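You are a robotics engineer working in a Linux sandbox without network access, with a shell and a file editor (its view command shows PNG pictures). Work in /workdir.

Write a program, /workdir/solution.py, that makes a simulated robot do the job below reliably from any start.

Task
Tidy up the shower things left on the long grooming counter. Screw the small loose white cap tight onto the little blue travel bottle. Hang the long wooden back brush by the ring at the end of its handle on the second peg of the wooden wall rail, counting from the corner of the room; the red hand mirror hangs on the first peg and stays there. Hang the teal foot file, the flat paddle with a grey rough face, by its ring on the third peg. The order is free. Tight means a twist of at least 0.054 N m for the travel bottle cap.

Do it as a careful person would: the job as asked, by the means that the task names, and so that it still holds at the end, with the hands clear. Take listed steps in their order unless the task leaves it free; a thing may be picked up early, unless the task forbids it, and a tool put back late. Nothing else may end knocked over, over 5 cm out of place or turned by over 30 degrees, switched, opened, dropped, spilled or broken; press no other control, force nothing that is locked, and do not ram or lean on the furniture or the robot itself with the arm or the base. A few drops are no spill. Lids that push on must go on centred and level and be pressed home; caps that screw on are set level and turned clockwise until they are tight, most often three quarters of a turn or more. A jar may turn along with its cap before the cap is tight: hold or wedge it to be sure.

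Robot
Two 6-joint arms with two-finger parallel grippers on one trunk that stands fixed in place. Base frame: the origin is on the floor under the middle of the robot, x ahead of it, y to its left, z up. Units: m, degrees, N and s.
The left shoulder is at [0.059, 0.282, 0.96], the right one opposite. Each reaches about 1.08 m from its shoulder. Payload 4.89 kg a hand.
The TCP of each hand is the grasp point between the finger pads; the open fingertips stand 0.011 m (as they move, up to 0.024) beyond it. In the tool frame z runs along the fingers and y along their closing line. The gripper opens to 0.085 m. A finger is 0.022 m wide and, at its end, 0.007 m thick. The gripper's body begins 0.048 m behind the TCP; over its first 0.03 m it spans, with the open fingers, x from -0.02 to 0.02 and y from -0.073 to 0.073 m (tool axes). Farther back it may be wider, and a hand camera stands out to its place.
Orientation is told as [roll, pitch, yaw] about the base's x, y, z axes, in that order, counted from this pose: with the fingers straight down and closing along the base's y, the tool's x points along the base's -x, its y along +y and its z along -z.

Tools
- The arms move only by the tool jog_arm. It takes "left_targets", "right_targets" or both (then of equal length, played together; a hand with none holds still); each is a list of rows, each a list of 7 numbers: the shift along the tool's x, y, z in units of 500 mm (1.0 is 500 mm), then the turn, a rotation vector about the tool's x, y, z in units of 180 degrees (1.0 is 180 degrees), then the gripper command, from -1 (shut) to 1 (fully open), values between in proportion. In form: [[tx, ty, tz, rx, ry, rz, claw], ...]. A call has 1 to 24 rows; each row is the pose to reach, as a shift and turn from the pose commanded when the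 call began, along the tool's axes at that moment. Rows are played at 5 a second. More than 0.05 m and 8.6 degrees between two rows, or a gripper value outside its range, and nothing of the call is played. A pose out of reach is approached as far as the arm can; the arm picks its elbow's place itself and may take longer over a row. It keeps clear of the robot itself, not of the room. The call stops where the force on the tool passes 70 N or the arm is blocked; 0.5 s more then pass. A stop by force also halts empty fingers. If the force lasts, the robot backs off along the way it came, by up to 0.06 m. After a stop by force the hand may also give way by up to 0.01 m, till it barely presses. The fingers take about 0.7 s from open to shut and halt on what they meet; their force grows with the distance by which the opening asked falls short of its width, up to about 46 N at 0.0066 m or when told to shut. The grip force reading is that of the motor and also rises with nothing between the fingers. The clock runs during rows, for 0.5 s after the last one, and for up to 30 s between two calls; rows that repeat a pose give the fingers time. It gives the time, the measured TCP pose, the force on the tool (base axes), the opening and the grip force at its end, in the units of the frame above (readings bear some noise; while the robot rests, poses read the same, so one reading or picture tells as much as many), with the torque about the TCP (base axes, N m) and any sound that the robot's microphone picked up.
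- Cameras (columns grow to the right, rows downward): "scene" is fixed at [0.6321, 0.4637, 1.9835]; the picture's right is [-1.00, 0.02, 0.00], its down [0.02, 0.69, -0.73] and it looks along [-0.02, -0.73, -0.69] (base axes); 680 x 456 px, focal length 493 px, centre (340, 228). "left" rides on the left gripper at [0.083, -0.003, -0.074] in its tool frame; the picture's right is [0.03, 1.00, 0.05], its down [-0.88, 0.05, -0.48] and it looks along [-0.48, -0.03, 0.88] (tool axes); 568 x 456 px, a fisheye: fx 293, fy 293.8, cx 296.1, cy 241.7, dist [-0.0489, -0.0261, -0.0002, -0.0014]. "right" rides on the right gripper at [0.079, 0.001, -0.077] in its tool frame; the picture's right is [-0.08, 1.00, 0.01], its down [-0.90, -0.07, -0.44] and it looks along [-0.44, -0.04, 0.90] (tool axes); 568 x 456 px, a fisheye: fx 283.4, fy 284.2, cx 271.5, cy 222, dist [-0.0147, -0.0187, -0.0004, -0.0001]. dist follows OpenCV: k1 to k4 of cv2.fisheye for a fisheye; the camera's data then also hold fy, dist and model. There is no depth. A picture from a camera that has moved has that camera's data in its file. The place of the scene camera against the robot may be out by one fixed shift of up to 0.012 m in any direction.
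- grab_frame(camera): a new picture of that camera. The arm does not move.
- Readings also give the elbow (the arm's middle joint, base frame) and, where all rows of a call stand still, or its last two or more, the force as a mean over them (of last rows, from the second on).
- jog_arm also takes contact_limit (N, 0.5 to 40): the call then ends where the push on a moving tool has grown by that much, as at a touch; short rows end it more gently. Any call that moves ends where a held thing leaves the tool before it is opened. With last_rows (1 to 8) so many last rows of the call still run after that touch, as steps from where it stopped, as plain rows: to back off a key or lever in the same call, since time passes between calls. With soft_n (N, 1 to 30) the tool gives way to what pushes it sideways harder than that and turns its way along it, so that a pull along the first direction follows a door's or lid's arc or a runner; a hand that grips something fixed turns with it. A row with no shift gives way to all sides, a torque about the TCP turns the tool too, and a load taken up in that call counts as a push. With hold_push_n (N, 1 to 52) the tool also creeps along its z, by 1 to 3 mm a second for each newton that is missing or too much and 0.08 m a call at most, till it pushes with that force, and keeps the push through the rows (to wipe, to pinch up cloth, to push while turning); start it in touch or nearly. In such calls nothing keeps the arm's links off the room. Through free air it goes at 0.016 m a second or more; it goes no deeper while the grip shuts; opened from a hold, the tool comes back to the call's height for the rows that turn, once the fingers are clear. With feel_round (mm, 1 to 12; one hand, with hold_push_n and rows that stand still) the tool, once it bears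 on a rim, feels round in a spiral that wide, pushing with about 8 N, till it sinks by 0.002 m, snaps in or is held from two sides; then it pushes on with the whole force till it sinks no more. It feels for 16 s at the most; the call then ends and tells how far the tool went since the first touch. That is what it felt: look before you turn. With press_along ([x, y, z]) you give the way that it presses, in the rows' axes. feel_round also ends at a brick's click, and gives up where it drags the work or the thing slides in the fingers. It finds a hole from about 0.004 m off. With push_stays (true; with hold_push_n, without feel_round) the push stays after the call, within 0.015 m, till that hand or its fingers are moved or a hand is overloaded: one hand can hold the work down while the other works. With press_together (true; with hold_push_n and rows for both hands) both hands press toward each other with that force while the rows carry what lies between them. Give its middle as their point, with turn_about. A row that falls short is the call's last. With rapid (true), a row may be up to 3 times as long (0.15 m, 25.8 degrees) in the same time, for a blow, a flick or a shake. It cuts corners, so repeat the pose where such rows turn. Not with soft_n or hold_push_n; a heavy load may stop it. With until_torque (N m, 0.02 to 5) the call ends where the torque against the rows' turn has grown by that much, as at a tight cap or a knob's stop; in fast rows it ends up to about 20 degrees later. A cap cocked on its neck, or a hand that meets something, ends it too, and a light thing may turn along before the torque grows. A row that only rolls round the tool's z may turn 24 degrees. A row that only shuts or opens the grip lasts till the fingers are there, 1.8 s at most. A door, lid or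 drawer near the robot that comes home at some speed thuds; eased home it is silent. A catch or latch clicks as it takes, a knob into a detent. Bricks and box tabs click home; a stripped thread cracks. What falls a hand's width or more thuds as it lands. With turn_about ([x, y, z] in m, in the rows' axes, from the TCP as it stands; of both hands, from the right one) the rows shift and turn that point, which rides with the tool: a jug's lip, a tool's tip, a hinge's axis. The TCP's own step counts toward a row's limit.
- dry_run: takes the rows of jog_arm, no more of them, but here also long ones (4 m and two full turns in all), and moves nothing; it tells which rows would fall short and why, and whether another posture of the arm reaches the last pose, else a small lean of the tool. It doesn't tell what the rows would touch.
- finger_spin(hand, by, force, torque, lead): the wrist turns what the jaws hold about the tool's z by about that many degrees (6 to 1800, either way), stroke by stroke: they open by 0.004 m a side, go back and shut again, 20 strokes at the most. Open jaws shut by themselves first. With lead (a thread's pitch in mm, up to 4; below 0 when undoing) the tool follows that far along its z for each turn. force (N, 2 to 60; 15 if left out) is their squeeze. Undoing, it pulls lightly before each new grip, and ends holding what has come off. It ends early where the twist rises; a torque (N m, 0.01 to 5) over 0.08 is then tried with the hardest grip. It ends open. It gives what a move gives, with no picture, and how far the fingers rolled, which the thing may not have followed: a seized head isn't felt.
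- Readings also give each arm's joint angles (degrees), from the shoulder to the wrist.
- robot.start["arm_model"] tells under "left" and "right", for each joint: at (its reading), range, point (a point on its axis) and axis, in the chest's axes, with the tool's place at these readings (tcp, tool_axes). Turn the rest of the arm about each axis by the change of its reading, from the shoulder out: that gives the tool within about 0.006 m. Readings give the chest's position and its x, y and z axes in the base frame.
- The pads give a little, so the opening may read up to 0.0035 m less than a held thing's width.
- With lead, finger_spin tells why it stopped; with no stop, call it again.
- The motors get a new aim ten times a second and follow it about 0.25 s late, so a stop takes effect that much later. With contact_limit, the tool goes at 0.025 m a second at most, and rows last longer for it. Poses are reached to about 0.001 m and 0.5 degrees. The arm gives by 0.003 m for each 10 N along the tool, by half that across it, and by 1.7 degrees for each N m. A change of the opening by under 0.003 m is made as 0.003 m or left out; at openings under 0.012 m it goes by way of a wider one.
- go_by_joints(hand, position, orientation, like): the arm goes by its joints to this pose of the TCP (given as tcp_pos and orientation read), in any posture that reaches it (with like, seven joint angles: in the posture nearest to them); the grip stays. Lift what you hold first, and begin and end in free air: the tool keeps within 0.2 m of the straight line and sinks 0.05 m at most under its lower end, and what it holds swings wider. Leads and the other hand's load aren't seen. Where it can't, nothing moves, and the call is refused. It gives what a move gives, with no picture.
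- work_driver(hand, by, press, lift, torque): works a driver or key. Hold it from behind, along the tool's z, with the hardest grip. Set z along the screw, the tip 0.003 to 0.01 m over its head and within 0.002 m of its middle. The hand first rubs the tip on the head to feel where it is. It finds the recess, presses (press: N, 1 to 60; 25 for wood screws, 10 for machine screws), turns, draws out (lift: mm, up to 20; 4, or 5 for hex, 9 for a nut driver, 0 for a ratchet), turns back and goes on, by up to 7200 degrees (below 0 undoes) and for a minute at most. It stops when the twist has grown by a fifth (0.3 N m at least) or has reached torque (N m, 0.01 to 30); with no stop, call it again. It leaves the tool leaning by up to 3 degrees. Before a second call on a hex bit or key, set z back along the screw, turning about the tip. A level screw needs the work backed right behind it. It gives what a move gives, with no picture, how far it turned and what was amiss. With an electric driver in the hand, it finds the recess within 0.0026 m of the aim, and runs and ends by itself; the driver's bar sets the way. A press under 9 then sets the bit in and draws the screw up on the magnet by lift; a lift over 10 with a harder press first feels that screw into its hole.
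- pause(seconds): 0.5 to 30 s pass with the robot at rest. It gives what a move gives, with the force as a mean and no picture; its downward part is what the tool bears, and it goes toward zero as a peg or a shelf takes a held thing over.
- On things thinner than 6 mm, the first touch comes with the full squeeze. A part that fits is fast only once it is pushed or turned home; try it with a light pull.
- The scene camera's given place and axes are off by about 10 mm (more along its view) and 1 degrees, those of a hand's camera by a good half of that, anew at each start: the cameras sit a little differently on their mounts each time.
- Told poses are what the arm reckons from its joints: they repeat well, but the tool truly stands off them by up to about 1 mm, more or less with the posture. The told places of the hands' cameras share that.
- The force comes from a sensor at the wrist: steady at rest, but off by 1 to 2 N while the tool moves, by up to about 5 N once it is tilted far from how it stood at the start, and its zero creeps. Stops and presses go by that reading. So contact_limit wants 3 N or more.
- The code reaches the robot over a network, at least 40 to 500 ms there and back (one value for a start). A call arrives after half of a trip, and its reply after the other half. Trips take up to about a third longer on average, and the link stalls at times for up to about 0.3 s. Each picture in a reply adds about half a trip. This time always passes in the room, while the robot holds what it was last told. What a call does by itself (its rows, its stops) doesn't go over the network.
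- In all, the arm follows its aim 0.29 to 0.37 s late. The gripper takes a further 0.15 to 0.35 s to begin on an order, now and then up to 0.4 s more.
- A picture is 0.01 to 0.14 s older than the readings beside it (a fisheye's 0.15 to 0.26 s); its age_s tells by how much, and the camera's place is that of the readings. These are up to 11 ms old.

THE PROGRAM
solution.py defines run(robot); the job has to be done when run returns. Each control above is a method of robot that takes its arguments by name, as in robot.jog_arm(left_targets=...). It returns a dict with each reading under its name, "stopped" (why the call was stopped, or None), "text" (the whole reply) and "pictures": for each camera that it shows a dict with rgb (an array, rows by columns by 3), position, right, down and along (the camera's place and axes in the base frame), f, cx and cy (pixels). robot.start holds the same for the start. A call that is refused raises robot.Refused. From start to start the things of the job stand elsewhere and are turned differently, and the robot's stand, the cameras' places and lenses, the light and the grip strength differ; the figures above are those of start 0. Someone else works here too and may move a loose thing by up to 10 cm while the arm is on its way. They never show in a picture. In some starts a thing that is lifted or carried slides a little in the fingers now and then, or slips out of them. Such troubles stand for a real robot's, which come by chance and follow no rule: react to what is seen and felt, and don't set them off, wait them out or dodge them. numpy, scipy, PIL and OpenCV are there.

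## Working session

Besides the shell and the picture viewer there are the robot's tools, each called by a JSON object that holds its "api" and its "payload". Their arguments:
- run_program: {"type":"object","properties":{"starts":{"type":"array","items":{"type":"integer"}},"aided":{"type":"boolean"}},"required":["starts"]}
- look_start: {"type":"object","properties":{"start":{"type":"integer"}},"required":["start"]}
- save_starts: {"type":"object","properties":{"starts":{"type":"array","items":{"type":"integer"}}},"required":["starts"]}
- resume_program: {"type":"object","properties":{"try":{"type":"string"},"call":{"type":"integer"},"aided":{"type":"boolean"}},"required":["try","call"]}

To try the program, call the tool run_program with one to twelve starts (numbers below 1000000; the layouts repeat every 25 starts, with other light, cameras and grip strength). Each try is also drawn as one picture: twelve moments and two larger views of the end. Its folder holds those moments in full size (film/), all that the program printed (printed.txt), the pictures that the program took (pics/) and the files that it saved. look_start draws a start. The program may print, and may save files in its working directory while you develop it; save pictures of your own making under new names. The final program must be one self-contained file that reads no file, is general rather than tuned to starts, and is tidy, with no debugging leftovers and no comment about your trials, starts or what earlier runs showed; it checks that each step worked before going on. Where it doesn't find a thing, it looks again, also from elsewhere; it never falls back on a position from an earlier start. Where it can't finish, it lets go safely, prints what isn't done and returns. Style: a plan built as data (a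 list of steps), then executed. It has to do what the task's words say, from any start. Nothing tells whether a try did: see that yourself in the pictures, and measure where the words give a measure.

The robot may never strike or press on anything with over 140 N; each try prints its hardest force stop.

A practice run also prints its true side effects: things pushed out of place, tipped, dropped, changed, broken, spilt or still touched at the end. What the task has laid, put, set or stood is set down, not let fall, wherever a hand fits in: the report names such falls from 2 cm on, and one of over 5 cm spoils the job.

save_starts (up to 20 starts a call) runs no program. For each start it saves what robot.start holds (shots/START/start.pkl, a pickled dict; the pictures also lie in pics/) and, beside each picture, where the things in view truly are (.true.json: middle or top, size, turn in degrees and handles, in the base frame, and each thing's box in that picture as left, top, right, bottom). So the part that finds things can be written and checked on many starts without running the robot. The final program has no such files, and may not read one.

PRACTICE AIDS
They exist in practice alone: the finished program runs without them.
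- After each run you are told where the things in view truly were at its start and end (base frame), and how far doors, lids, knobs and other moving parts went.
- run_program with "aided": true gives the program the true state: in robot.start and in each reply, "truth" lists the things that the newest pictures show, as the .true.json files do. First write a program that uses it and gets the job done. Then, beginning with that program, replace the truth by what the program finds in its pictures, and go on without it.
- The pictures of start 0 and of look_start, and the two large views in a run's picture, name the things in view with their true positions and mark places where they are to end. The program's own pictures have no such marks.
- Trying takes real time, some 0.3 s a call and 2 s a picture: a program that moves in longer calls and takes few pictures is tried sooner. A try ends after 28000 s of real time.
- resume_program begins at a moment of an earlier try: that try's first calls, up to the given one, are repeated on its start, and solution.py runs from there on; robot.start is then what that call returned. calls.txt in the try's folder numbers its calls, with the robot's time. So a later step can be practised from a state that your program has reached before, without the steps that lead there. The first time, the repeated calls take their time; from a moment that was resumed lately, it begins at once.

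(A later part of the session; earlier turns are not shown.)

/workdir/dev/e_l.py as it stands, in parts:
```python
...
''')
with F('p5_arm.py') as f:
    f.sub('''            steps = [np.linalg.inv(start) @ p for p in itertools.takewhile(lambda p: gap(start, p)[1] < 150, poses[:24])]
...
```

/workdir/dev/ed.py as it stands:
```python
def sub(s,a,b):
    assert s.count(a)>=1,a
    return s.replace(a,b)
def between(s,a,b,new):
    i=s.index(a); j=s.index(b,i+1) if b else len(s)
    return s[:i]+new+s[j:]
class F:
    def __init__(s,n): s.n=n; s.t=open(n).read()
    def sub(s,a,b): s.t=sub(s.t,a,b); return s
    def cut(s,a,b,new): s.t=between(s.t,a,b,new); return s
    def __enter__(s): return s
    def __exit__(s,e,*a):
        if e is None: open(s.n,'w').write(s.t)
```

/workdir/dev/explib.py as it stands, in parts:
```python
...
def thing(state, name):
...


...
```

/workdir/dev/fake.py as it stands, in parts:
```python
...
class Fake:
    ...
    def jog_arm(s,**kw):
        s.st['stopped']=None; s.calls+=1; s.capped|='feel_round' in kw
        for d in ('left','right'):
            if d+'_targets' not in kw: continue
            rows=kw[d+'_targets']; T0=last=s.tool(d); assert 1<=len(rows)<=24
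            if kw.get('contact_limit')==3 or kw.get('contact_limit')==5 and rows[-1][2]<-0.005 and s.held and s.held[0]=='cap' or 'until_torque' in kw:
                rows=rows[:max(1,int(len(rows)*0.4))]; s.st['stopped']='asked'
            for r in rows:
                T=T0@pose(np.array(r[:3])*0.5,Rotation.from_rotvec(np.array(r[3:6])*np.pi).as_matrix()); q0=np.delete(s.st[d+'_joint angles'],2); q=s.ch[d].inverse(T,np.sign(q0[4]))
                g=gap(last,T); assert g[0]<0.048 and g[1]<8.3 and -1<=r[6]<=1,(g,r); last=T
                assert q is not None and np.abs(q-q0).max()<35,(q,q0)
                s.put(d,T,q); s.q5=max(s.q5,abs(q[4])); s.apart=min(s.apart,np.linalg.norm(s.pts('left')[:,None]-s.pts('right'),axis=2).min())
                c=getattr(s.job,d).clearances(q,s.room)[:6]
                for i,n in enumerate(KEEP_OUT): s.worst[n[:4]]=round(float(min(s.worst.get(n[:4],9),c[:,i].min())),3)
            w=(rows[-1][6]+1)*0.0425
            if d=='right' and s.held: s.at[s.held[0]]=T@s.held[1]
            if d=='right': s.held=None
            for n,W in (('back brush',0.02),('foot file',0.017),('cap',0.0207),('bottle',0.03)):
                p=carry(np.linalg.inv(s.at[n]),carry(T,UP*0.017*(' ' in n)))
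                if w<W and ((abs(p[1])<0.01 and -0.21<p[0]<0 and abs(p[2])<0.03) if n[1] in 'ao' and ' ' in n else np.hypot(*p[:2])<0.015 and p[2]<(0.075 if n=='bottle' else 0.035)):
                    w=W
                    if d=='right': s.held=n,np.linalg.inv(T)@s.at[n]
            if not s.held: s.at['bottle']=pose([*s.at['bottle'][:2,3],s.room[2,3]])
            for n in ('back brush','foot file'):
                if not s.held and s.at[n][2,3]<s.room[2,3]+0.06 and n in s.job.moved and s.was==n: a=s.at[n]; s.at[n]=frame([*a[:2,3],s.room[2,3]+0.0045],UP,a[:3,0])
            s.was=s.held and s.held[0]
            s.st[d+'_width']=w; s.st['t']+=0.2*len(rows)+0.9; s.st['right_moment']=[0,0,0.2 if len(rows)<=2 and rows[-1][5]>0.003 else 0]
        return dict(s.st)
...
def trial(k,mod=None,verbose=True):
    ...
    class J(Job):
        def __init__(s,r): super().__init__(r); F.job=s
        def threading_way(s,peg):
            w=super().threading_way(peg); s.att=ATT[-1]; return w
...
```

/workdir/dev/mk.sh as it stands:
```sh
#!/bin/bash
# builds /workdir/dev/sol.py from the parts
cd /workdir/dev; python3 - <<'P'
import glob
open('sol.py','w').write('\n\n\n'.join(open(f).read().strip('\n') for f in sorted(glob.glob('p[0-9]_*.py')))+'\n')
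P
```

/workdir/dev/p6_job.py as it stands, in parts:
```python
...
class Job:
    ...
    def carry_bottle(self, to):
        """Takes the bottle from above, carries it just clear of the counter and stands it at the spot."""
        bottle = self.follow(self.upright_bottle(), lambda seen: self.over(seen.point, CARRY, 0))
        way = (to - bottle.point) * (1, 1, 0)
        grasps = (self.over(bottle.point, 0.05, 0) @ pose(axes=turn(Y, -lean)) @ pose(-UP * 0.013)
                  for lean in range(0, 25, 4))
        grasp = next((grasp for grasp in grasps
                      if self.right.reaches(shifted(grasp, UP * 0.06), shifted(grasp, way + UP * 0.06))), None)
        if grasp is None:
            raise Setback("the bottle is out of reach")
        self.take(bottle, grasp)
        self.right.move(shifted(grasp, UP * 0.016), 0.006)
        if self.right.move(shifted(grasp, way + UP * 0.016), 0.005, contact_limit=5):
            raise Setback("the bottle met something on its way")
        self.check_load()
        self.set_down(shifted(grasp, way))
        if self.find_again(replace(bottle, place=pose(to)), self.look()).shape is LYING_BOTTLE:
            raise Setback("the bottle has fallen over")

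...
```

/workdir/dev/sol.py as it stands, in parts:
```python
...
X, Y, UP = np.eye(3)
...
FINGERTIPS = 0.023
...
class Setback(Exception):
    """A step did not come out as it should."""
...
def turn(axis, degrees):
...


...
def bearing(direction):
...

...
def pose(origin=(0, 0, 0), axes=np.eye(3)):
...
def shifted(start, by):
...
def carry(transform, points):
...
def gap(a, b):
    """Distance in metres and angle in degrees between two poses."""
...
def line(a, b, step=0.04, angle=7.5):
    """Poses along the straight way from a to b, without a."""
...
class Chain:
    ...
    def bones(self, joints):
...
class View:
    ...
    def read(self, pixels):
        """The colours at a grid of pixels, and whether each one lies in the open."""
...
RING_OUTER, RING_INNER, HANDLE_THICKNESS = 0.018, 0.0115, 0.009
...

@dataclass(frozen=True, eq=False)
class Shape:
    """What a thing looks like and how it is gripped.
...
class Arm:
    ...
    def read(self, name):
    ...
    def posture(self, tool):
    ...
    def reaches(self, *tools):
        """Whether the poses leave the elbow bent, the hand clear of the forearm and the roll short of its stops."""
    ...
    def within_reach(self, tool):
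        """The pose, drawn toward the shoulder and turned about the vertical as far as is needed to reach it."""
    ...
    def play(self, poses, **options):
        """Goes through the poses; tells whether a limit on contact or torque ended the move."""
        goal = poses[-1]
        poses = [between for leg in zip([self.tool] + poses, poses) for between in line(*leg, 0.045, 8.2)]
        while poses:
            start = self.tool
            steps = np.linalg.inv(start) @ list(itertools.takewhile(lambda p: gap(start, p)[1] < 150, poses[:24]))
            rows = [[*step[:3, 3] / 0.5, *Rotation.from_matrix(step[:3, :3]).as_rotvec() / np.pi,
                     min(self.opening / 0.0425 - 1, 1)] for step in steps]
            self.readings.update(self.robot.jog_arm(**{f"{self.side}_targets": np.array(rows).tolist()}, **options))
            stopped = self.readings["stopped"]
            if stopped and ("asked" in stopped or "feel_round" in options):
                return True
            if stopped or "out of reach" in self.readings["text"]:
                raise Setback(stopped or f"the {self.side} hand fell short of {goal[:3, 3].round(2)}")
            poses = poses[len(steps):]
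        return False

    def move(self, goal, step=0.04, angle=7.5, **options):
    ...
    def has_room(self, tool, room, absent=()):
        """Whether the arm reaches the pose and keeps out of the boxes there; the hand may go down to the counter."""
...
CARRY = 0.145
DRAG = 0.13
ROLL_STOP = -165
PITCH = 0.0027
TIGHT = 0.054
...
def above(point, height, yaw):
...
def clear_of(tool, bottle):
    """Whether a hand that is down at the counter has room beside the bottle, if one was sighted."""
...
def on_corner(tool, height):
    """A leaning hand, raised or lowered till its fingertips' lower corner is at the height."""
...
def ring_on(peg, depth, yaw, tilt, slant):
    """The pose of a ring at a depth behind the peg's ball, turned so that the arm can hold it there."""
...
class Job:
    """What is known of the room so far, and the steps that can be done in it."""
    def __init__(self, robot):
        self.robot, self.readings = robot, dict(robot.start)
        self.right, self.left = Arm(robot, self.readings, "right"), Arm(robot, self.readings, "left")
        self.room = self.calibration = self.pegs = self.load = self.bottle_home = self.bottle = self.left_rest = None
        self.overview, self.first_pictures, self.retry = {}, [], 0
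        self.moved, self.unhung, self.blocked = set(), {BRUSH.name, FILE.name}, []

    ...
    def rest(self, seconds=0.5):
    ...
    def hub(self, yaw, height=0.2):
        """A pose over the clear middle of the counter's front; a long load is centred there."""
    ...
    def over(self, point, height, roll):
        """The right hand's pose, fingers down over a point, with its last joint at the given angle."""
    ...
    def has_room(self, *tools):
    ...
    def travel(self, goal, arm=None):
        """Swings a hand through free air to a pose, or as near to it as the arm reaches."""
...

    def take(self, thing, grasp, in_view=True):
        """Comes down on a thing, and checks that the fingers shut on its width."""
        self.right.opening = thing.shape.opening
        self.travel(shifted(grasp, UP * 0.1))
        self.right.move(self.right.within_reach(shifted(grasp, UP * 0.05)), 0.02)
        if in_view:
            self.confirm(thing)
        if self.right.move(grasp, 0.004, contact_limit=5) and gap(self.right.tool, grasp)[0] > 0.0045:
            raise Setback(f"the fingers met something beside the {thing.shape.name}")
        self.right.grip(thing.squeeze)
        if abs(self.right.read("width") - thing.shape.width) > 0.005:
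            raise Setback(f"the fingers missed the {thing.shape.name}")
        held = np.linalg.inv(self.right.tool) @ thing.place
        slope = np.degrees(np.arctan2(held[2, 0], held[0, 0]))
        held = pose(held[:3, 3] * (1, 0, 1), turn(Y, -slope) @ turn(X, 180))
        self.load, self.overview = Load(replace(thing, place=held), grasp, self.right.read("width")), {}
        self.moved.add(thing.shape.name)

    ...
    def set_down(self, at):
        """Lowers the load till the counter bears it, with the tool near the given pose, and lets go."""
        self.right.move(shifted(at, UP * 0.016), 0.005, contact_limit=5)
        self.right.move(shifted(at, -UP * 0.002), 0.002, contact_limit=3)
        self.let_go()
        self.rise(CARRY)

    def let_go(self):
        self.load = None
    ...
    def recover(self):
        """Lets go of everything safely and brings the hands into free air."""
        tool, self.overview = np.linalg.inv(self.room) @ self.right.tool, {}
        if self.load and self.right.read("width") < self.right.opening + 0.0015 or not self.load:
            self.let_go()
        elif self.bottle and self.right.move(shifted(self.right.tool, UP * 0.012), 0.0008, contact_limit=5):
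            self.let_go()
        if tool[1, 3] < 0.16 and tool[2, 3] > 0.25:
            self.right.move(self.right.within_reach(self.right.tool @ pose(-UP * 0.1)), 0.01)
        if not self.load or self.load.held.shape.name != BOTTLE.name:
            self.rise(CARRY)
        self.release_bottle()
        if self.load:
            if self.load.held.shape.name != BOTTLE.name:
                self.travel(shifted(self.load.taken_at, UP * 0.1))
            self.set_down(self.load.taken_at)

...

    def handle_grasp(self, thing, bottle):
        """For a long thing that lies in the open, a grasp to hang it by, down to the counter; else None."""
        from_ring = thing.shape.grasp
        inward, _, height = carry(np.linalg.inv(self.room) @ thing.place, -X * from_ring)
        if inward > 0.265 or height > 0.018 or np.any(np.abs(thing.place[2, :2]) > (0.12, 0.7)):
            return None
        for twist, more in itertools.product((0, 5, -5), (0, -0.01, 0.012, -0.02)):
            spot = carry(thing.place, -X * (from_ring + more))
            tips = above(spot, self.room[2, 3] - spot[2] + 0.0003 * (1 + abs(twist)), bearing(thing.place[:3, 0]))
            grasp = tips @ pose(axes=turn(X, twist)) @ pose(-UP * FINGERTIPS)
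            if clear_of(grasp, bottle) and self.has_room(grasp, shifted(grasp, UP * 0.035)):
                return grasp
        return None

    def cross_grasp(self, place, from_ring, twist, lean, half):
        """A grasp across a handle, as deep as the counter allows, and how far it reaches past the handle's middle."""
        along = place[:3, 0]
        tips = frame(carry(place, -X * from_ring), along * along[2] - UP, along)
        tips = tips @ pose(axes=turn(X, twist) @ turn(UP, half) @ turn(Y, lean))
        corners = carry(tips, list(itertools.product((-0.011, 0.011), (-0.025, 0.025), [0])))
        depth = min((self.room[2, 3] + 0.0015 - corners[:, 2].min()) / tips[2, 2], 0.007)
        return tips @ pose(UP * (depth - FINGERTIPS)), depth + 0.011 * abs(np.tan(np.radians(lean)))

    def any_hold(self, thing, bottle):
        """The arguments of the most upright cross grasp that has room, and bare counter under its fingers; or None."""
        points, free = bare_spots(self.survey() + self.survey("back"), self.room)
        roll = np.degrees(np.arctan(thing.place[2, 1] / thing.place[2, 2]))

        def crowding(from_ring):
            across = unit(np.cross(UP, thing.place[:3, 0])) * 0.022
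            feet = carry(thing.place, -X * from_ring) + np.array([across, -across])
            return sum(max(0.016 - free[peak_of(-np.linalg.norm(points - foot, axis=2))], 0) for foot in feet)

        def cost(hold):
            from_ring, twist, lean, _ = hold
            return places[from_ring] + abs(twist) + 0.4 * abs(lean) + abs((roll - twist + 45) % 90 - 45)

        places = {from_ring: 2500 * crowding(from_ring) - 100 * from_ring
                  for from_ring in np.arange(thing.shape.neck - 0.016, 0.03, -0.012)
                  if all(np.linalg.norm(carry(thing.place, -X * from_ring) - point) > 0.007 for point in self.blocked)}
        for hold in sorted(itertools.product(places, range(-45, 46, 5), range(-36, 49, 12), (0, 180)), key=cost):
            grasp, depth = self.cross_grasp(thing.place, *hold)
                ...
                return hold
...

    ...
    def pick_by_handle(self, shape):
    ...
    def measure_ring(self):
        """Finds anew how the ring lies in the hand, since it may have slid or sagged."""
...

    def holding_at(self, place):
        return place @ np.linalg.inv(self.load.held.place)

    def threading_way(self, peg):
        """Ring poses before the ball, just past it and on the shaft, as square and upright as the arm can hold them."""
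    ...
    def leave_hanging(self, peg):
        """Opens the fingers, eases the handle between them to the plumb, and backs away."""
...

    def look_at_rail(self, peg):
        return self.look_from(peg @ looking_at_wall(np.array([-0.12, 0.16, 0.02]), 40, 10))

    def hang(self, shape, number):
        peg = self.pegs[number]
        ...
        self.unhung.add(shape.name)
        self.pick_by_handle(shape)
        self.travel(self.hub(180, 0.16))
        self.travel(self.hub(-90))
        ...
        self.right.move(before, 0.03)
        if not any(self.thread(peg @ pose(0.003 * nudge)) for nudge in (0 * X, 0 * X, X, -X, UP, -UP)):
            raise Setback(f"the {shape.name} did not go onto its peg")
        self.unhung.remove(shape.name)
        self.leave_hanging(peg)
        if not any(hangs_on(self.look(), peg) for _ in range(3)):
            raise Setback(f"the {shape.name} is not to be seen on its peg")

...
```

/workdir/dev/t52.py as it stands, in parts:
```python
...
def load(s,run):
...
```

```bash
cd /workdir/dev; cp sol.py bak/sol_033.py; cp p6_job.py bak/p6_033.py; cat > t75.py <<'E'
# whole plan, kinematically, at random stands
import sys,numpy as np,fake
from sol import *
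from multiprocessing import Pool
def one(i):
    r=np.random.default_rng(i); far=len(sys.argv)>2
    a,n,yaw=(r.uniform(.66,.71),r.uniform(.52,.76),r.uniform(1,8)) if far else (r.uniform(.54,.71),r.uniform(.52,.76),r.uniform(-8,8))
    def mod(F):
        R=turn(UP,yaw); new=pose(R@(a,-n,0)+UP*F.room[2,3],R); T=new@np.linalg.inv(F.room)
        F.room=new; F.at={k:T@v for k,v in F.at.items()}; F.home=dict(F.at)
    k=[0,1,3,4,5,6,7,8,9,10,11,12,13][i%13]
    try: F,out=fake.trial(k,mod,False)
    except AssertionError as e: return i,k,round(a,2),round(n,2),round(yaw),'ASSERT',str(e)[:150]
    return i,k,round(a,2),round(n,2),round(yaw),'peg %.3f'%carry(F.room,(0.33,0.0825,0))[0],'t %.0f'%F.st['t'],min(F.worst.values()),getattr(F,'selfgap',0),list(dict.fromkeys(out))
if __name__=='__main__':
    res=Pool(8).map(one,range(int(sys.argv[1])),1)
    ok=[r for r in res if r[-1][-1]=='All done.']
    for r in res:
        if r not in ok or len(sys.argv)>3 or any(':' in x for x in r[-1]): print(*r)
    print(len(ok),'of',len(res))
E
nproc; time python3 t75.py 160 2>&1 | cut -c1-330
```

```text
2
4 5 0.7 0.64 8 peg 1.096 t 2011 0.005 0 ['hang the back brush: the peg is out of reach', '24(28.5, 8.0, 0.0) turn 5', 'Not done: hang the back brush, see that the back brush still hangs']
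10 11 0.7 0.57 5 peg 1.073 t 2499 -0.005 0 ['hang the back brush: the peg is out of reach', '24(33.0, 8.0, 0.0) turn 5', 'carry 0.168', 'screw the cap on: the bottle is out of reach', 'Not done: hang the back brush, screw the cap on, see that the back brush still hangs']
31 6 0.69 0.54 3 peg 1.044 t 1980 0.006 0 ['hang the back brush: the peg is out of reach', '24(34.5, 8.0, 0.0) turn 5', 'Not done: hang the back brush, see that the back brush still hangs']
56 5 0.66 0.52 8 peg 1.044 t 2019 0.007 0 ['hang the back brush: the peg is out of reach', '24(36.0, 8.0, 0.0) turn 6', 'Not done: hang the back brush, see that the back brush still hangs']
79 1 0.7 0.54 7 peg 1.073 t 2028 0.005 0 ['hold [0.111, -5.0, -36.0, 180.0] 0s', 'hang the back brush: the peg is out of reach', '25(34.5, 8.0, 0.0) turn 5', 'Not done: hang the back brush, see that the back brush still hangs']
101 11 0.7 0.61 5 peg 1.069 t 2519 0.001 0 ['hang the back brush: the peg is out of reach', '24(30.0, 8.0, 0.0) turn 5', 'carry 0.151', 'screw the cap on: the bottle is out of reach', 'Not done: hang the back brush, screw the cap on, see that the back brush still hangs']
119 3 0.7 0.7 5 peg 1.083 t 2115 -0.024 0 ['hang the back brush: the peg is out of reach', '24(25.5, 8.0, 0.0) turn 5', 'carry 0.138', 'Not done: hang the back brush, see that the back brush still hangs']
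124 8 0.67 0.71 8 peg 1.077 t 2023 0.006 0 ['hang the back brush: the peg is out of reach', '24(24.0, 8.0, 0.0) turn 4', 'Not done: hang the back brush, see that the back brush still hangs']
152 of 160
real	6m29.049s
user	12m38.008s
sys	0m0.891s
```

```bash
cd /workdir/dev; python3 - <<'E'
from ed import F
with F('p6_job.py') as f:
    f.sub('DRAG = 0.13\n','DRAG = 0.13\nLEANING_GRIP = 0.03, 16\n')
    f.sub('self.overview, self.first_pictures, self.retry = {}, [], 0','self.overview, self.first_pictures, self.retry, self.peg_is_far = {}, [], 0, False')
    f.cut('    def handle_grasp(self','    def cross_grasp','''    def handle_grasp(self, thing, bottle):
        """For a long thing that lies in the open, a grasp to hang it by, down to the counter; else None.

        For a far peg the hand takes it farther from the ring and leans, so that the ring stands out ahead.
        """
        farther, lean = LEANING_GRIP if self.peg_is_far else (0, 0)
        from_ring = min(thing.shape.grasp + farther, thing.shape.neck - 0.026)
        inward, _, height = carry(np.linalg.inv(self.room) @ thing.place, -X * from_ring)
        if inward > 0.265 or height > 0.018 or np.any(np.abs(thing.place[2, :2]) > (0.12, 0.7)):
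            return None
        for twist, more in itertools.product((0, 5, -5), (0, -0.01, 0.012, -0.02)):
            tips = above(carry(thing.place, -X * (from_ring + more)), 0, bearing(thing.place[:3, 0]))
            grasp = on_corner(tips @ pose(axes=turn(X, twist) @ turn(Y, lean)) @ pose(-UP * FINGERTIPS),
                              self.room[2, 3] + 0.0003 * (1 + abs(twist)))
            if clear_of(grasp, bottle) and self.has_room(grasp, shifted(grasp, UP * 0.035)):
                return grasp
        return None

''')
    f.cut('    def holding_at(self','    def look_at_rail','''    def holding_at(self, places):
        return places @ np.linalg.inv(self.load.held.place)

    def can_hold_at(self, places, held):
        """Whether the arm can hold a ring at the poses; for a far peg, the wrist is rolled the other way round."""
        tools = places @ np.linalg.inv(held)
        return self.right.reaches(*tools) and (self.right.posture(tools[0])[5] > 0) == self.peg_is_far

    def threading_attitude(self, peg, held, askew=43):
        """How a held ring is turned for threading: as square and upright as the arm can hold it; or None."""
        attitudes = sorted((attitude for attitude in ATTITUDES if np.hypot(*attitude[:2]) < askew),
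                           key=lambda a: np.hypot(*a[:2]) ** 2 / 40 + 0.4 * abs(a[1] - 8) + 0.5 * abs(a[2]))
        return next((attitude for attitude in attitudes if self.can_hold_at(threading_way(peg, attitude), held)), None)

    def choose_grip(self, shape, peg):
        self.peg_is_far = False
        square = pose((shape.grasp, 0, FINGERTIPS - HANDLE_THICKNESS / 2), turn(X, 180))
        self.peg_is_far = self.threading_attitude(peg, square, 39) is None

    def way_onto(self, peg):
        attitude = self.threading_attitude(peg, self.load.held.place)
        if attitude is None:
            raise Setback("the peg is out of reach")
        return threading_way(peg, attitude)

    def righting_way(self, peg, home):
        """Poses of a ring on the peg's shaft that bring its handle as near to the plumb as the arm can."""
        attitudes = sorted(ATTITUDES, key=lambda a: 0.3 * a[0] + 0.5 * abs(a[1] - 8) + abs(a[2]))
        ends = (ring_on(peg, RING_DEPTH, *attitude) for attitude in attitudes)
        ways = (line(home, end, angle=2.5) for end in ends if self.can_hold_at([end], self.load.held.place))
        return next((way for way in ways if self.can_hold_at(way, self.load.held.place)), [home])

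    def thread(self, peg):
        """Passes the ring over the peg and lowers it; tells whether the peg bears it, and backs out if not."""
        self.measure_ring()
        before, past, home = self.way_onto(peg)
        way = self.holding_at([before, *line(before, past, 0.003), *line(past, home, 0.004)])
        self.right.move(way[0], 0.015)
        self.right.play(way[1:], contact_limit=6)
        reached = np.argmin([gap(self.right.tool, tool)[0] for tool in way])
        if -carry(np.linalg.inv(peg) @ self.right.tool, self.load.held.point)[1] > RING_DEPTH / 2:
            self.right.play(self.holding_at(self.righting_way(peg, home)), contact_limit=6)
            level = self.right.tool
            if self.right.move(shifted(level, -UP * 0.016), 0.0015, contact_limit=3):
                return True
            self.right.move(level, 0.004)
        self.right.play(way[reached::-1])
        return False

''')
    f.cut('        self.pick_by_handle(shape)\n        self.travel(self.hub(180','        if not any(self.thread(','''        self.choose_grip(shape, peg)
        self.pick_by_handle(shape)
        self.bring_to(peg)
''')
    f.sub('''    def hang(self, shape, number):''','''    def bring_to(self, peg):
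        """Turns the load round and upright over the counter's clear front, and brings its ring before the peg."""
        level = pose(axes=turn(Y, -LEANING_GRIP[1] * -self.peg_is_far))
        self.travel(self.hub(180, 0.16) @ level)
        self.travel(self.hub(90 if self.peg_is_far else -90) @ level)
        self.measure_ring()
        before = self.holding_at(self.way_onto(peg)[0])
        inward = carry(np.linalg.inv(self.room) @ before, self.load.ends)[:, 0].mean()
        self.travel(shifted(before, self.room[:3, :3] @ (0.12 - inward, 0.09, 0)))
        self.right.move(before, 0.03)

    def hang(self, shape, number):'''.replace('-LEANING_GRIP[1] * -self.peg_is_far','LEANING_GRIP[1] * self.peg_is_far'))
    f.sub('''        self.leave_hanging(peg)
''','''        self.let_go()
        self.rest()
        self.draw_back()
''')
    f.sub('''            self.right.move(self.right.within_reach(self.right.tool @ pose(-UP * 0.1)), 0.01)
''','''            self.draw_back()
''')
    f.sub('''    def take(self, thing''','''    def draw_back(self):
        self.right.move(self.right.within_reach(self.right.tool @ pose(-UP * 0.1)), 0.011)

    def take(self, thing''')
    f.sub('''@dataclass
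class Load:''','''def threading_way(peg, attitude):
    """A ring's poses before the peg's ball, just past it and on the shaft."""
    over_ball = ring_on(peg, 0, *attitude)
    return [over_ball @ pose(UP * 0.03), over_ball @ pose(-UP * 0.003), ring_on(peg, RING_DEPTH, *attitude)]


@dataclass
class Load:''')
    f.sub('ROLL_STOP = -165\n','RING_DEPTH = 0.031\nATTITUDES = list(itertools.product(np.arange(0, 46, 1.5), range(0, 29, 4), (0, -6, 8, 16, 24, 32)))\nROLL_STOP = -165\n')
with F('p5_arm.py') as f:
    f.sub('zip([self.tool] + poses, poses)','zip([self.tool, *poses], poses)')
with F('fake.py') as f:
    f.cut('        def threading_way(s,peg):','        def any_hold','''        def threading_attitude(s,*a):
            t=time.process_time(); s.att=super().threading_attitude(*a); s.cpu=time.process_time()-t; return s.att
        def righting_way(s,*a):
            t=time.process_time(); w=super().righting_way(*a); out.append(f'{len(out)}{"FAR"*s.peg_is_far}{np.array(s.att).tolist()}>{list(ATT[-1])} {s.cpu:.1f}s {time.process_time()-t:.1f}s'); return w
''')
    f.sub("                c=getattr(s.job,d)","""                if d=='right' and s.held and s.held[0]=='back brush':
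                    H=carry(T@s.held[1],[(-x,y,0.02) for x in np.linspace(.22,.31,5) for y in (-.025,.025)]); b=s.ch[d].bones(q)
                    s.selfgap=round(float(min(getattr(s,'selfgap',9),*[np.linalg.norm(H[:,None]-np.linspace(u,v,20),axis=2).min()-r for u,v,r in ((b[1],b[2],.04),(b[2],b[2]+.134*b[4],.058),(b[2]+.134*b[4],b[3],.05))])),3)
                c=getattr(s.job,d)""")
E
./mk.sh; awk 'length>120' sol.py; time python3 fake.py 0 2 5 8 11 12 13 | cut -c1-300; time python3 t75.py 26 far v | cut -c1-330
```

```text
0 t 367 101 q5 151 apart 0.18 [-0.024, 0.055, -0.004, 0.152, 0.062, 0.032, 0.108, 0.067] ['0[27.0, 8.0, 0.0]>[24.0, 8.0, 0.0] 0.1s 0.0s', '1[27.0, 8.0, 0.0]>[22.5, 8.0, 0.0] 0.1s 0.0s', 'All done.']
2 t 373 101 q5 151 apart 0.18 [0.076, 0.118, 0.037, 0.141, 0.066, 0.058, 0.09, 0.213] ['0[18.0, 8.0, 0.0]>[12.0, 8.0, 0.0] 0.0s 0.0s', '1[15.0, 8.0, 0.0]>[9.0, 8.0, 0.0] 0.0s 0.0s', 'All done.']
5 t 373 103 q5 151 apart 0.18 [0.059, 0.076, 0.005, 0.178, 0.08, 0.019, 0.152, 0.207] ['0[34.5, 8.0, 8.0]>[36.0, 8.0, 0.0] 0.2s 0.0s', '1[30.0, 8.0, 0.0]>[25.5, 8.0, 0.0] 0.2s 0.0s', 'All done.']
8 t 366 102 q5 151 apart 0.18 [0.073, 0.08, 0.007, 0.167, 0.07, 0.015, 0.152, 0.148] ['0[33.0, 8.0, 8.0]>[34.5, 8.0, 0.0] 0.2s 0.0s', '1[33.0, 8.0, 0.0]>[30.0, 8.0, 0.0] 0.2s 0.0s', 'All done.']
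11 t 371 103 q5 150 apart 0.18 [-0.024, 0.074, 0.005, 0.154, 0.06, 0.015, 0.087, 0.049] ['0[34.5, 8.0, 0.0]>[30.0, 8.0, 0.0] 0.2s 0.0s', '1[34.5, 8.0, 0.0]>[30.0, 8.0, 0.0] 0.2s 0.0s', 'All done.']
12 t 372 102 q5 151 apart 0.18 [0.05, 0.066, -0.001, 0.175, 0.077, 0.02, 0.162, 0.174] ['0FAR[28.5, 8.0, 24.0]>[36.0, 8.0, 8.0] 0.2s 0.1s', '1[28.5, 8.0, 0.0]>[25.5, 8.0, 0.0] 0.1s 0.0s', 'All done.']
13 t 367 101 q5 151 apart 0.18 [-0.024, 0.067, 0.013, 0.189, 0.094, 0.042, 0.124, 0.031] ['0[30.0, 12.0, 0.0]>[30.0, 12.0, 0.0] 0.2s 0.0s', '1[21.0, 8.0, 0.0]>[18.0, 8.0, 0.0] 0.1s 0.0s', 'All done.']
0 0 0.69 0.58 1 peg 1.033 t 473 0.006 0.031 ['0FAR[30.0, 4.0, 24.0]>[37.5, 8.0, 8.0] 0.3s 0.1s', '1[31.5, 8.0, 0.0]>[28.5, 8.0, 0.0] 0.2s 0.0s', 'carry 0.106', 'All done.']
1 1 0.69 0.75 2 peg 1.038 t 481 0.01 0.034 ['0FAR[25.5, 8.0, 24.0]>[34.5, 8.0, 8.0] 0.2s 0.1s', '1[21.0, 8.0, 0.0]>[18.0, 8.0, 0.0] 0.1s 0.0s', 'carry 0.116', 'All done.']
2 3 0.67 0.59 7 peg 1.056 t 483 -0.024 0.032 ['0FAR[30.0, 4.0, 32.0]>[43.5, 4.0, 8.0] 0.3s 0.1s', '1[31.5, 8.0, 0.0]>[28.5, 8.0, 0.0] 0.2s 0.0s', 'carry 0.130', 'All done.']
3 4 0.66 0.58 7 peg 1.045 t 477 -0.024 0.037 ['0FAR[33.0, 8.0, 24.0]>[39.0, 8.0, 8.0] 0.3s 0.1s', '1[33.0, 8.0, 0.0]>[28.5, 8.0, 0.0] 0.2s 0.0s', 'carry 0.093', 'All done.']
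4 5 0.71 0.64 8 peg 1.104 t 374 0.006 0.044 ['0FAR[39.0, 0.0, 32.0]>[42.0, 8.0, 24.0] 0.4s 0.2s', '1[30.0, 8.0, 0.0]>[28.5, 8.0, 0.0] 0.2s 0.0s', 'All done.']
5 6 0.7 0.71 5 peg 1.078 t 477 0.003 0.035 ['0FAR[30.0, 8.0, 32.0]>[45.0, 4.0, 8.0] 0.3s 0.1s', '1[24.0, 8.0, 0.0]>[19.5, 8.0, 0.0] 0.1s 0.0s', 'carry 0.061', 'All done.']
6 7 0.69 0.6 4 peg 1.047 t 471 0.005 0.032 ['0FAR[27.0, 0.0, 32.0]>[39.0, 8.0, 8.0] 0.3s 0.1s', '1[31.5, 8.0, 0.0]>[27.0, 8.0, 0.0] 0.2s 0.0s', 'carry 0.116', 'All done.']
7 8 0.69 0.74 6 peg 1.088 t 371 0.014 0.04 ['0FAR[31.5, 8.0, 32.0]>[39.0, 8.0, 16.0] 0.3s 0.1s', '1[22.5, 8.0, 0.0]>[21.0, 8.0, 0.0] 0.1s 0.0s', 'All done.']
8 9 0.68 0.76 3 peg 1.043 t 483 0.011 0.035 ['0FAR[25.5, 8.0, 24.0]>[34.5, 8.0, 8.0] 0.2s 0.1s', '1[21.0, 8.0, 0.0]>[16.5, 8.0, 0.0] 0.1s 0.0s', 'carry 0.140', 'All done.']
9 10 0.7 0.59 5 peg 1.075 t 470 0.006 0.046 ['0FAR[40.5, 8.0, 32.0]>[45.0, 8.0, 16.0] 0.4s 0.1s', '1[31.5, 8.0, 0.0]>[28.5, 8.0, 0.0] 0.2s 0.0s', 'carry 0.060', 'All done.']
10 11 0.71 0.57 7 peg 1.088 t 2406 -0.003 0.171 ['hang the back brush: the peg is out of reach', '24[33.0, 8.0, 0.0]>[28.5, 8.0, 0.0] 0.2s 0.0s', 'carry 0.184', 'screw the cap on: the bottle is out of reach', 'Not done: hang the back brush, screw the cap on, see that the back brush still hangs']
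11 12 0.67 0.64 5 peg 1.043 t 371 -0.004 0.033 ['0FAR[24.0, 0.0, 32.0]>[36.0, 8.0, 8.0] 0.2s 0.1s', '1[28.5, 8.0, 0.0]>[24.0, 8.0, 0.0] 0.1s 0.0s', 'All done.']
12 13 0.67 0.75 2 peg 1.029 t 367 -0.024 0.116 ['0[34.5, 12.0, 0.0]>[34.5, 12.0, 0.0] 0.3s 0.0s', '1[21.0, 8.0, 0.0]>[18.0, 8.0, 0.0] 0.1s 0.0s', 'All done.']
13 0 0.7 0.73 7 peg 1.101 t 472 0.005 0.051 ['0FAR[40.5, 8.0, 32.0]>[43.5, 8.0, 24.0] 0.4s 0.2s', '1[25.5, 8.0, 0.0]>[25.5, 8.0, 0.0] 0.1s 0.0s', 'carry 0.086', 'All done.']
14 1 0.7 0.61 6 peg 1.080 t 373 0.007 0.046 ['0FAR[36.0, 8.0, 32.0]>[42.0, 8.0, 16.0] 0.4s 0.1s', '1[30.0, 8.0, 0.0]>[27.0, 8.0, 0.0] 0.2s 0.0s', 'All done.']
15 3 0.69 0.72 3 peg 1.061 t 487 -0.024 0.034 ['0FAR[27.0, 8.0, 32.0]>[42.0, 4.0, 8.0] 0.3s 0.1s', '1[24.0, 8.0, 0.0]>[19.5, 8.0, 0.0] 0.1s 0.0s', 'carry 0.141', 'All done.']
16 4 0.69 0.62 2 peg 1.034 t 483 -0.024 0.031 ['0FAR[28.5, 4.0, 24.0]>[45.0, 4.0, 0.0] 0.2s 0.1s', '1[30.0, 8.0, 0.0]>[25.5, 8.0, 0.0] 0.2s 0.0s', 'carry 0.128', 'All done.']
17 5 0.7 0.56 5 peg 1.069 t 374 0.005 0.036 ['0FAR[34.5, 4.0, 32.0]>[40.5, 8.0, 16.0] 0.4s 0.1s', '1[33.0, 8.0, 0.0]>[30.0, 8.0, 0.0] 0.2s 0.0s', 'All done.']
18 6 0.68 0.69 3 peg 1.040 t 371 0.007 0.114 ['0[37.5, 12.0, 0.0]>[37.5, 12.0, 0.0] 0.3s 0.0s', '1[25.5, 8.0, 0.0]>[21.0, 8.0, 0.0] 0.1s 0.0s', 'All done.']
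19 7 0.68 0.74 3 peg 1.043 t 469 -0.019 0.034 ['0FAR[25.5, 8.0, 24.0]>[34.5, 8.0, 8.0] 0.2s 0.1s', '1[21.0, 8.0, 0.0]>[18.0, 8.0, 0.0] 0.1s 0.0s', 'carry 0.060', 'All done.']
20 8 0.67 0.63 2 peg 1.021 t 367 0.001 0.095 ['0[36.0, 8.0, 0.0]>[36.0, 8.0, 0.0] 0.2s 0.0s', '1[28.5, 8.0, 0.0]>[25.5, 8.0, 0.0] 0.1s 0.0s', 'All done.']
21 9 0.7 0.67 6 peg 1.084 t 474 0.002 0.037 ['0FAR[33.0, 8.0, 32.0]>[40.5, 8.0, 16.0] 0.3s 0.1s', '1[27.0, 8.0, 0.0]>[22.5, 8.0, 0.0] 0.1s 0.0s', 'carry 0.060', 'All done.']
22 10 0.68 0.57 2 peg 1.022 t 365 -0.015 0.097 ['0[39.0, 8.0, 0.0]>[37.5, 8.0, 0.0] 0.3s 0.0s', '1[33.0, 8.0, 0.0]>[28.5, 8.0, 0.0] 0.2s 0.0s', 'All done.']
23 11 0.69 0.67 2 peg 1.044 t 482 -0.024 0.036 ['0FAR[28.5, 8.0, 24.0]>[37.5, 8.0, 8.0] 0.2s 0.1s', '1[25.5, 8.0, 0.0]>[22.5, 8.0, 0.0] 0.1s 0.0s', 'carry 0.125', 'All done.']
24 12 0.68 0.62 5 peg 1.049 t 371 0.003 0.035 ['0FAR[30.0, 8.0, 24.0]>[39.0, 8.0, 8.0] 0.3s 0.1s', '1[30.0, 8.0, 0.0]>[25.5, 8.0, 0.0] 0.2s 0.0s', 'All done.']
25 13 0.67 0.52 3 peg 1.016 t 471 -0.004 0.098 ['0[37.5, 8.0, 8.0]>[37.5, 8.0, 0.0] 0.3s 0.0s', '1[36.0, 8.0, 0.0]>[33.0, 8.0, 0.0] 0.3s 0.0s', 'carry 0.117', 'All done.']
25 of 26
real	0m25.813s
user	0m25.905s
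sys	0m0.074s

real	1m36.580s
user	2m39.680s
sys	0m0.275s
```

```bash
cd /workdir/dev; python3 - <<'E'
from ed import F
with F('p6_job.py') as f:
    f.sub('(0, -6, 8, 16, 24, 32)))','range(-8, 41, 4)))')
    f.sub('for lean in range(0, 25, 4))','for lean in range(0, 41, 4))')
E
./mk.sh; time python3 t75.py 104 far | cut -c1-330; cat x2.py; cat inj.sh
```

```text
56 5 0.7 0.52 8 peg 1.077 t 1331 0.005 0.038 ['0FAR[42.0, 0.0, 40.0]>[45.0, 8.0, 28.0] 0.9s 0.3s', '1[36.0, 8.0, 0.0]>[31.5, 8.0, 0.0] 0.5s 0.0s', 'screw the cap on: the cap cannot be reached', 'Not done: screw the cap on']
79 1 0.71 0.54 7 ASSERT (None, array([20.478, 68.094,  9.515, 77.609, 90.   , -0.084]))
102 of 104


# ---------------- fault injection (development only) ----------------
_POSES = [[0.2946, -0.3724, 1.4109], [0.3152, -0.3531, 1.4216], [0.2714, -0.3891, 1.4215], [0.3076, -0.2362, 1.4192], [0.2973, -0.3698, 1.4459], [0.2965, -0.2505, 1.4586], [0.3154, -0.3541, 1.429], [0.3266, -0.3443, 1.4065], [0.334, -0.1979, 1.415], [0.3221, -0.348, 1.4157], [0.2774, -0.3844, 1.418], [0.2842, -0.3793, 1.4465], [0.3163, -0.2249, 1.406], [0.2898, -0.3751, 1.41]]
_FAULTS = @FAULTS@
_S = {}
_play = Arm.play


def _faulty_play(arm, poses, **options):
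    job = _S.get("job")
    if job and job.load and arm is job.right:
        for fault in _S["faults"]:
            if fault[0] == job.load.held.shape.name:
                for k, p in enumerate(poses):
                    a, n, z = carry(np.linalg.inv(job.room), p[:3, 3]); yaw = bearing(p[:3, 0] @ job.room[:3, :3]); held = job.bottle is not None
                    if eval(fault[1]):
                        _S["faults"].remove(fault)
                        _play(arm, poses[:k + 1]); was = arm.opening
                        arm.opening = arm.read("width") + (0.003 if len(fault) > 2 else 0.025); _play(arm, [arm.tool] * 3)
                        arm.opening = was; _play(arm, [arm.tool])
                        if len(fault) > 2:
                            print("INJECTED slide"); return _play(arm, poses[k:], **options)
                        raise Setback("INJECTED drop at %.2f %.2f %.2f" % (a, n, z))
    return _play(arm, poses, **options)
Arm.play = _faulty_play


_any_hold = Job.any_hold
def _no_hold(job, *a):
    if ("drag",) in _S["faults"]:
        _S["faults"].remove(("drag",)); print("dragging"); return None
    return _any_hold(job, *a)
Job.any_hold = _no_hold


def _arm_faults(job):
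    k = int(np.argmin(np.linalg.norm(np.array(_POSES) - job.robot.start["right_tcp_pos"], axis=1)))
    k = k if np.linalg.norm(np.array(_POSES[k]) - job.robot.start['right_tcp_pos']) < 0.001 else -1
    _S.update(job=job, faults=list(_FAULTS.get(k, [])))


def _tumble(job, times):
    bottle = job.find(BOTTLE)
    for k in range(times):
        cap, mouth = job.inspect_cap(bottle)
        job.tip(cap, -mouth, bottle)


def _topple(job, yaw):
    bottle = job.follow(job.find(BOTTLE), lambda seen: job.over(seen.point, CARRY, 0))
    way = job.room[:3, :3] @ heading(yaw)
    job.right.opening = 0
    job.right.move(job.right.within_reach(job.over(bottle.point - way * 0.04, CARRY, 0)))
    job.right.move(job.right.within_reach(job.over(bottle.point - way * 0.04, 0.094, 0)), 0.02)
    job.right.move(job.right.within_reach(job.over(bottle.point + way * 0.025, 0.094, 0)), 0.015)
    job.rise(CARRY)
    job.overview = {}


def _mischief(job):
    for fault in list(_S["faults"]):
        if fault[0] in ("tumble", "topple"):
            globals()["_" + fault[0]](job, fault[1])
            _S["faults"].remove(fault)
PLAN.insert(8, Step("mischief", _mischief, tries=2))
PLAN.insert(0, Step("faults", _arm_faults))
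#!/bin/bash
# usage: inj.sh 'python dict of faults'
cd /workdir/dev; ./mk.sh; python3 - "$1" <<'Q'
import sys
open('../solution.py','w').write(open('sol.py').read()+open('x2.py').read().replace('@FAULTS@',sys.argv[1])+open('wrap.py').read())
Q
python3 -c "import sys; sys.path.insert(0,'/workdir'); import solution"
real	5m20.013s
user	10m34.174s
sys	0m0.927s
```

```bash
cd /workdir/dev; cat > t76.py <<'E'
import pickle,numpy as np,dd,ds,re,glob
from sol import *
rooms=pickle.load(open('rooms.pkl','rb'))
st=pickle.load(open('/workdir/shots/0/start.pkl','rb'))
class R: start=st
j=Job(R); root=j.right.shoulder
for r in np.arange(0.8,1,0.005):
    if not j.right.reaches(j.over(np.array([root[0]+r,root[1],0.86]),FINGERTIPS+0.002,0)): print('limit',r); break
by={}
for f in sorted(glob.glob('/workdir/runs/0[23]*_start*/log.txt')):
    r=f.split('/')[-2]
    if int(r[:3]) in (22,23,24,25,26,31): continue
    by.setdefault(int(r.split('start')[1])%25,[]).append(open(f).read())
P={}
for k,Ls in sorted(by.items()):
    o=[]
    for key in ('ottle cap','oo bottle'):
        ps=[np.array(eval(m.group(1)))/1000 for L in Ls if (m:=re.search('TRUE '+key+r' (\[.*?\])',L))]
        if ps: p=np.median(ps,axis=0); P[k,key]=carry(np.linalg.inv(rooms[k][0]),p); o+=[key,(P[k,key]*1000).round()[:2],'r %.3f'%np.linalg.norm((p-root)[:2]),'spread %.3f'%np.ptp(ps,axis=0)[:2].max()]
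    print(k,*o)
pickle.dump(P,open('small.pkl','wb'))
E
python3 t76.py
```

```text
limit 0.9050000000000001
0 ottle cap [ 97. 558.] r 0.748 spread 0.000 oo bottle [195. 634.] r 0.869 spread 0.000
1 ottle cap [ 86. 551.] r 0.748 spread 0.000 oo bottle [ 17. 295.] r 0.574 spread 0.000
2 ottle cap [ 81. 555.] r 0.401 spread 0.001 oo bottle [ 34. 530.] r 0.349 spread 0.000
3 ottle cap [ 94. 544.] r 0.773 spread 0.000 oo bottle [304. 411.] r 0.909 spread 0.000
4 ottle cap [ 88. 560.] r 0.698 spread 0.000 oo bottle [278. 353.] r 0.799 spread 0.000
5 ottle cap [100. 562.] r 0.794 spread 0.001 oo bottle [ 35. 410.] r 0.677 spread 0.000
6 ottle cap [106. 554.] r 0.690 spread 0.000 oo bottle [ 65. 330.] r 0.553 spread 0.000
7 ottle cap [ 91. 557.] r 0.672 spread 0.000 oo bottle [198. 634.] r 0.803 spread 0.000
8 ottle cap [104. 538.] r 0.817 spread 0.000 oo bottle [ 65. 674.] r 0.867 spread 0.000
9 ottle cap [ 89. 556.] r 0.686 spread 0.000 oo bottle [ 32. 259.] r 0.515 spread 0.000
10 ottle cap [ 91. 568.] r 0.641 spread 0.000 oo bottle [140. 506.] r 0.654 spread 0.001
11 ottle cap [ 87. 565.] r 0.698 spread 0.000 oo bottle [295. 464.] r 0.825 spread 0.000
12 ottle cap [102. 555.] r 0.810 spread 0.000 oo bottle [ 76. 642.] r 0.828 spread 0.001
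13 ottle cap [104. 565.] r 0.742 spread 0.001 oo bottle [210. 611.] r 0.857 spread 0.000
14 ottle cap [ 94. 560.] r 0.753 spread 0.000 oo bottle [175. 534.] r 0.810 spread 0.000
15 ottle cap [101. 568.] r 0.863 spread 0.000 oo bottle [104. 511.] r 0.839 spread 0.000
16 ottle cap [ 80. 557.] r 0.690 spread 0.000 oo bottle [235. 533.] r 0.805 spread 0.000
17 ottle cap [ 86. 553.] r 0.764 spread 0.000 oo bottle [  8. 501.] r 0.671 spread 0.000
18 ottle cap [ 80. 567.] r 0.767 spread 0.000 oo bottle [183. 639.] r 0.892 spread 0.000
19 ottle cap [ 94. 558.] r 0.723 spread 0.000 oo bottle [ 31. 638.] r 0.714 spread 0.000
20 ottle cap [ 84. 561.] r 0.673 spread 0.000 oo bottle [ 34. 443.] r 0.573 spread 0.000
21 ottle cap [ 93. 563.] r 0.678 spread 0.000 oo bottle [142. 309.] r 0.648 spread 0.000
22 ottle cap [ 99. 557.] r 0.747 spread 0.000 oo bottle [ 93. 436.] r 0.694 spread 0.000
23 ottle cap [ 97. 559.] r 0.779 spread 0.000 oo bottle [ 87. 666.] r 0.815 spread 0.000
24 ottle cap [ 90. 564.] r 0.695 spread 0.000 oo bottle [ 61. 472.] r 0.628 spread 0.000
```

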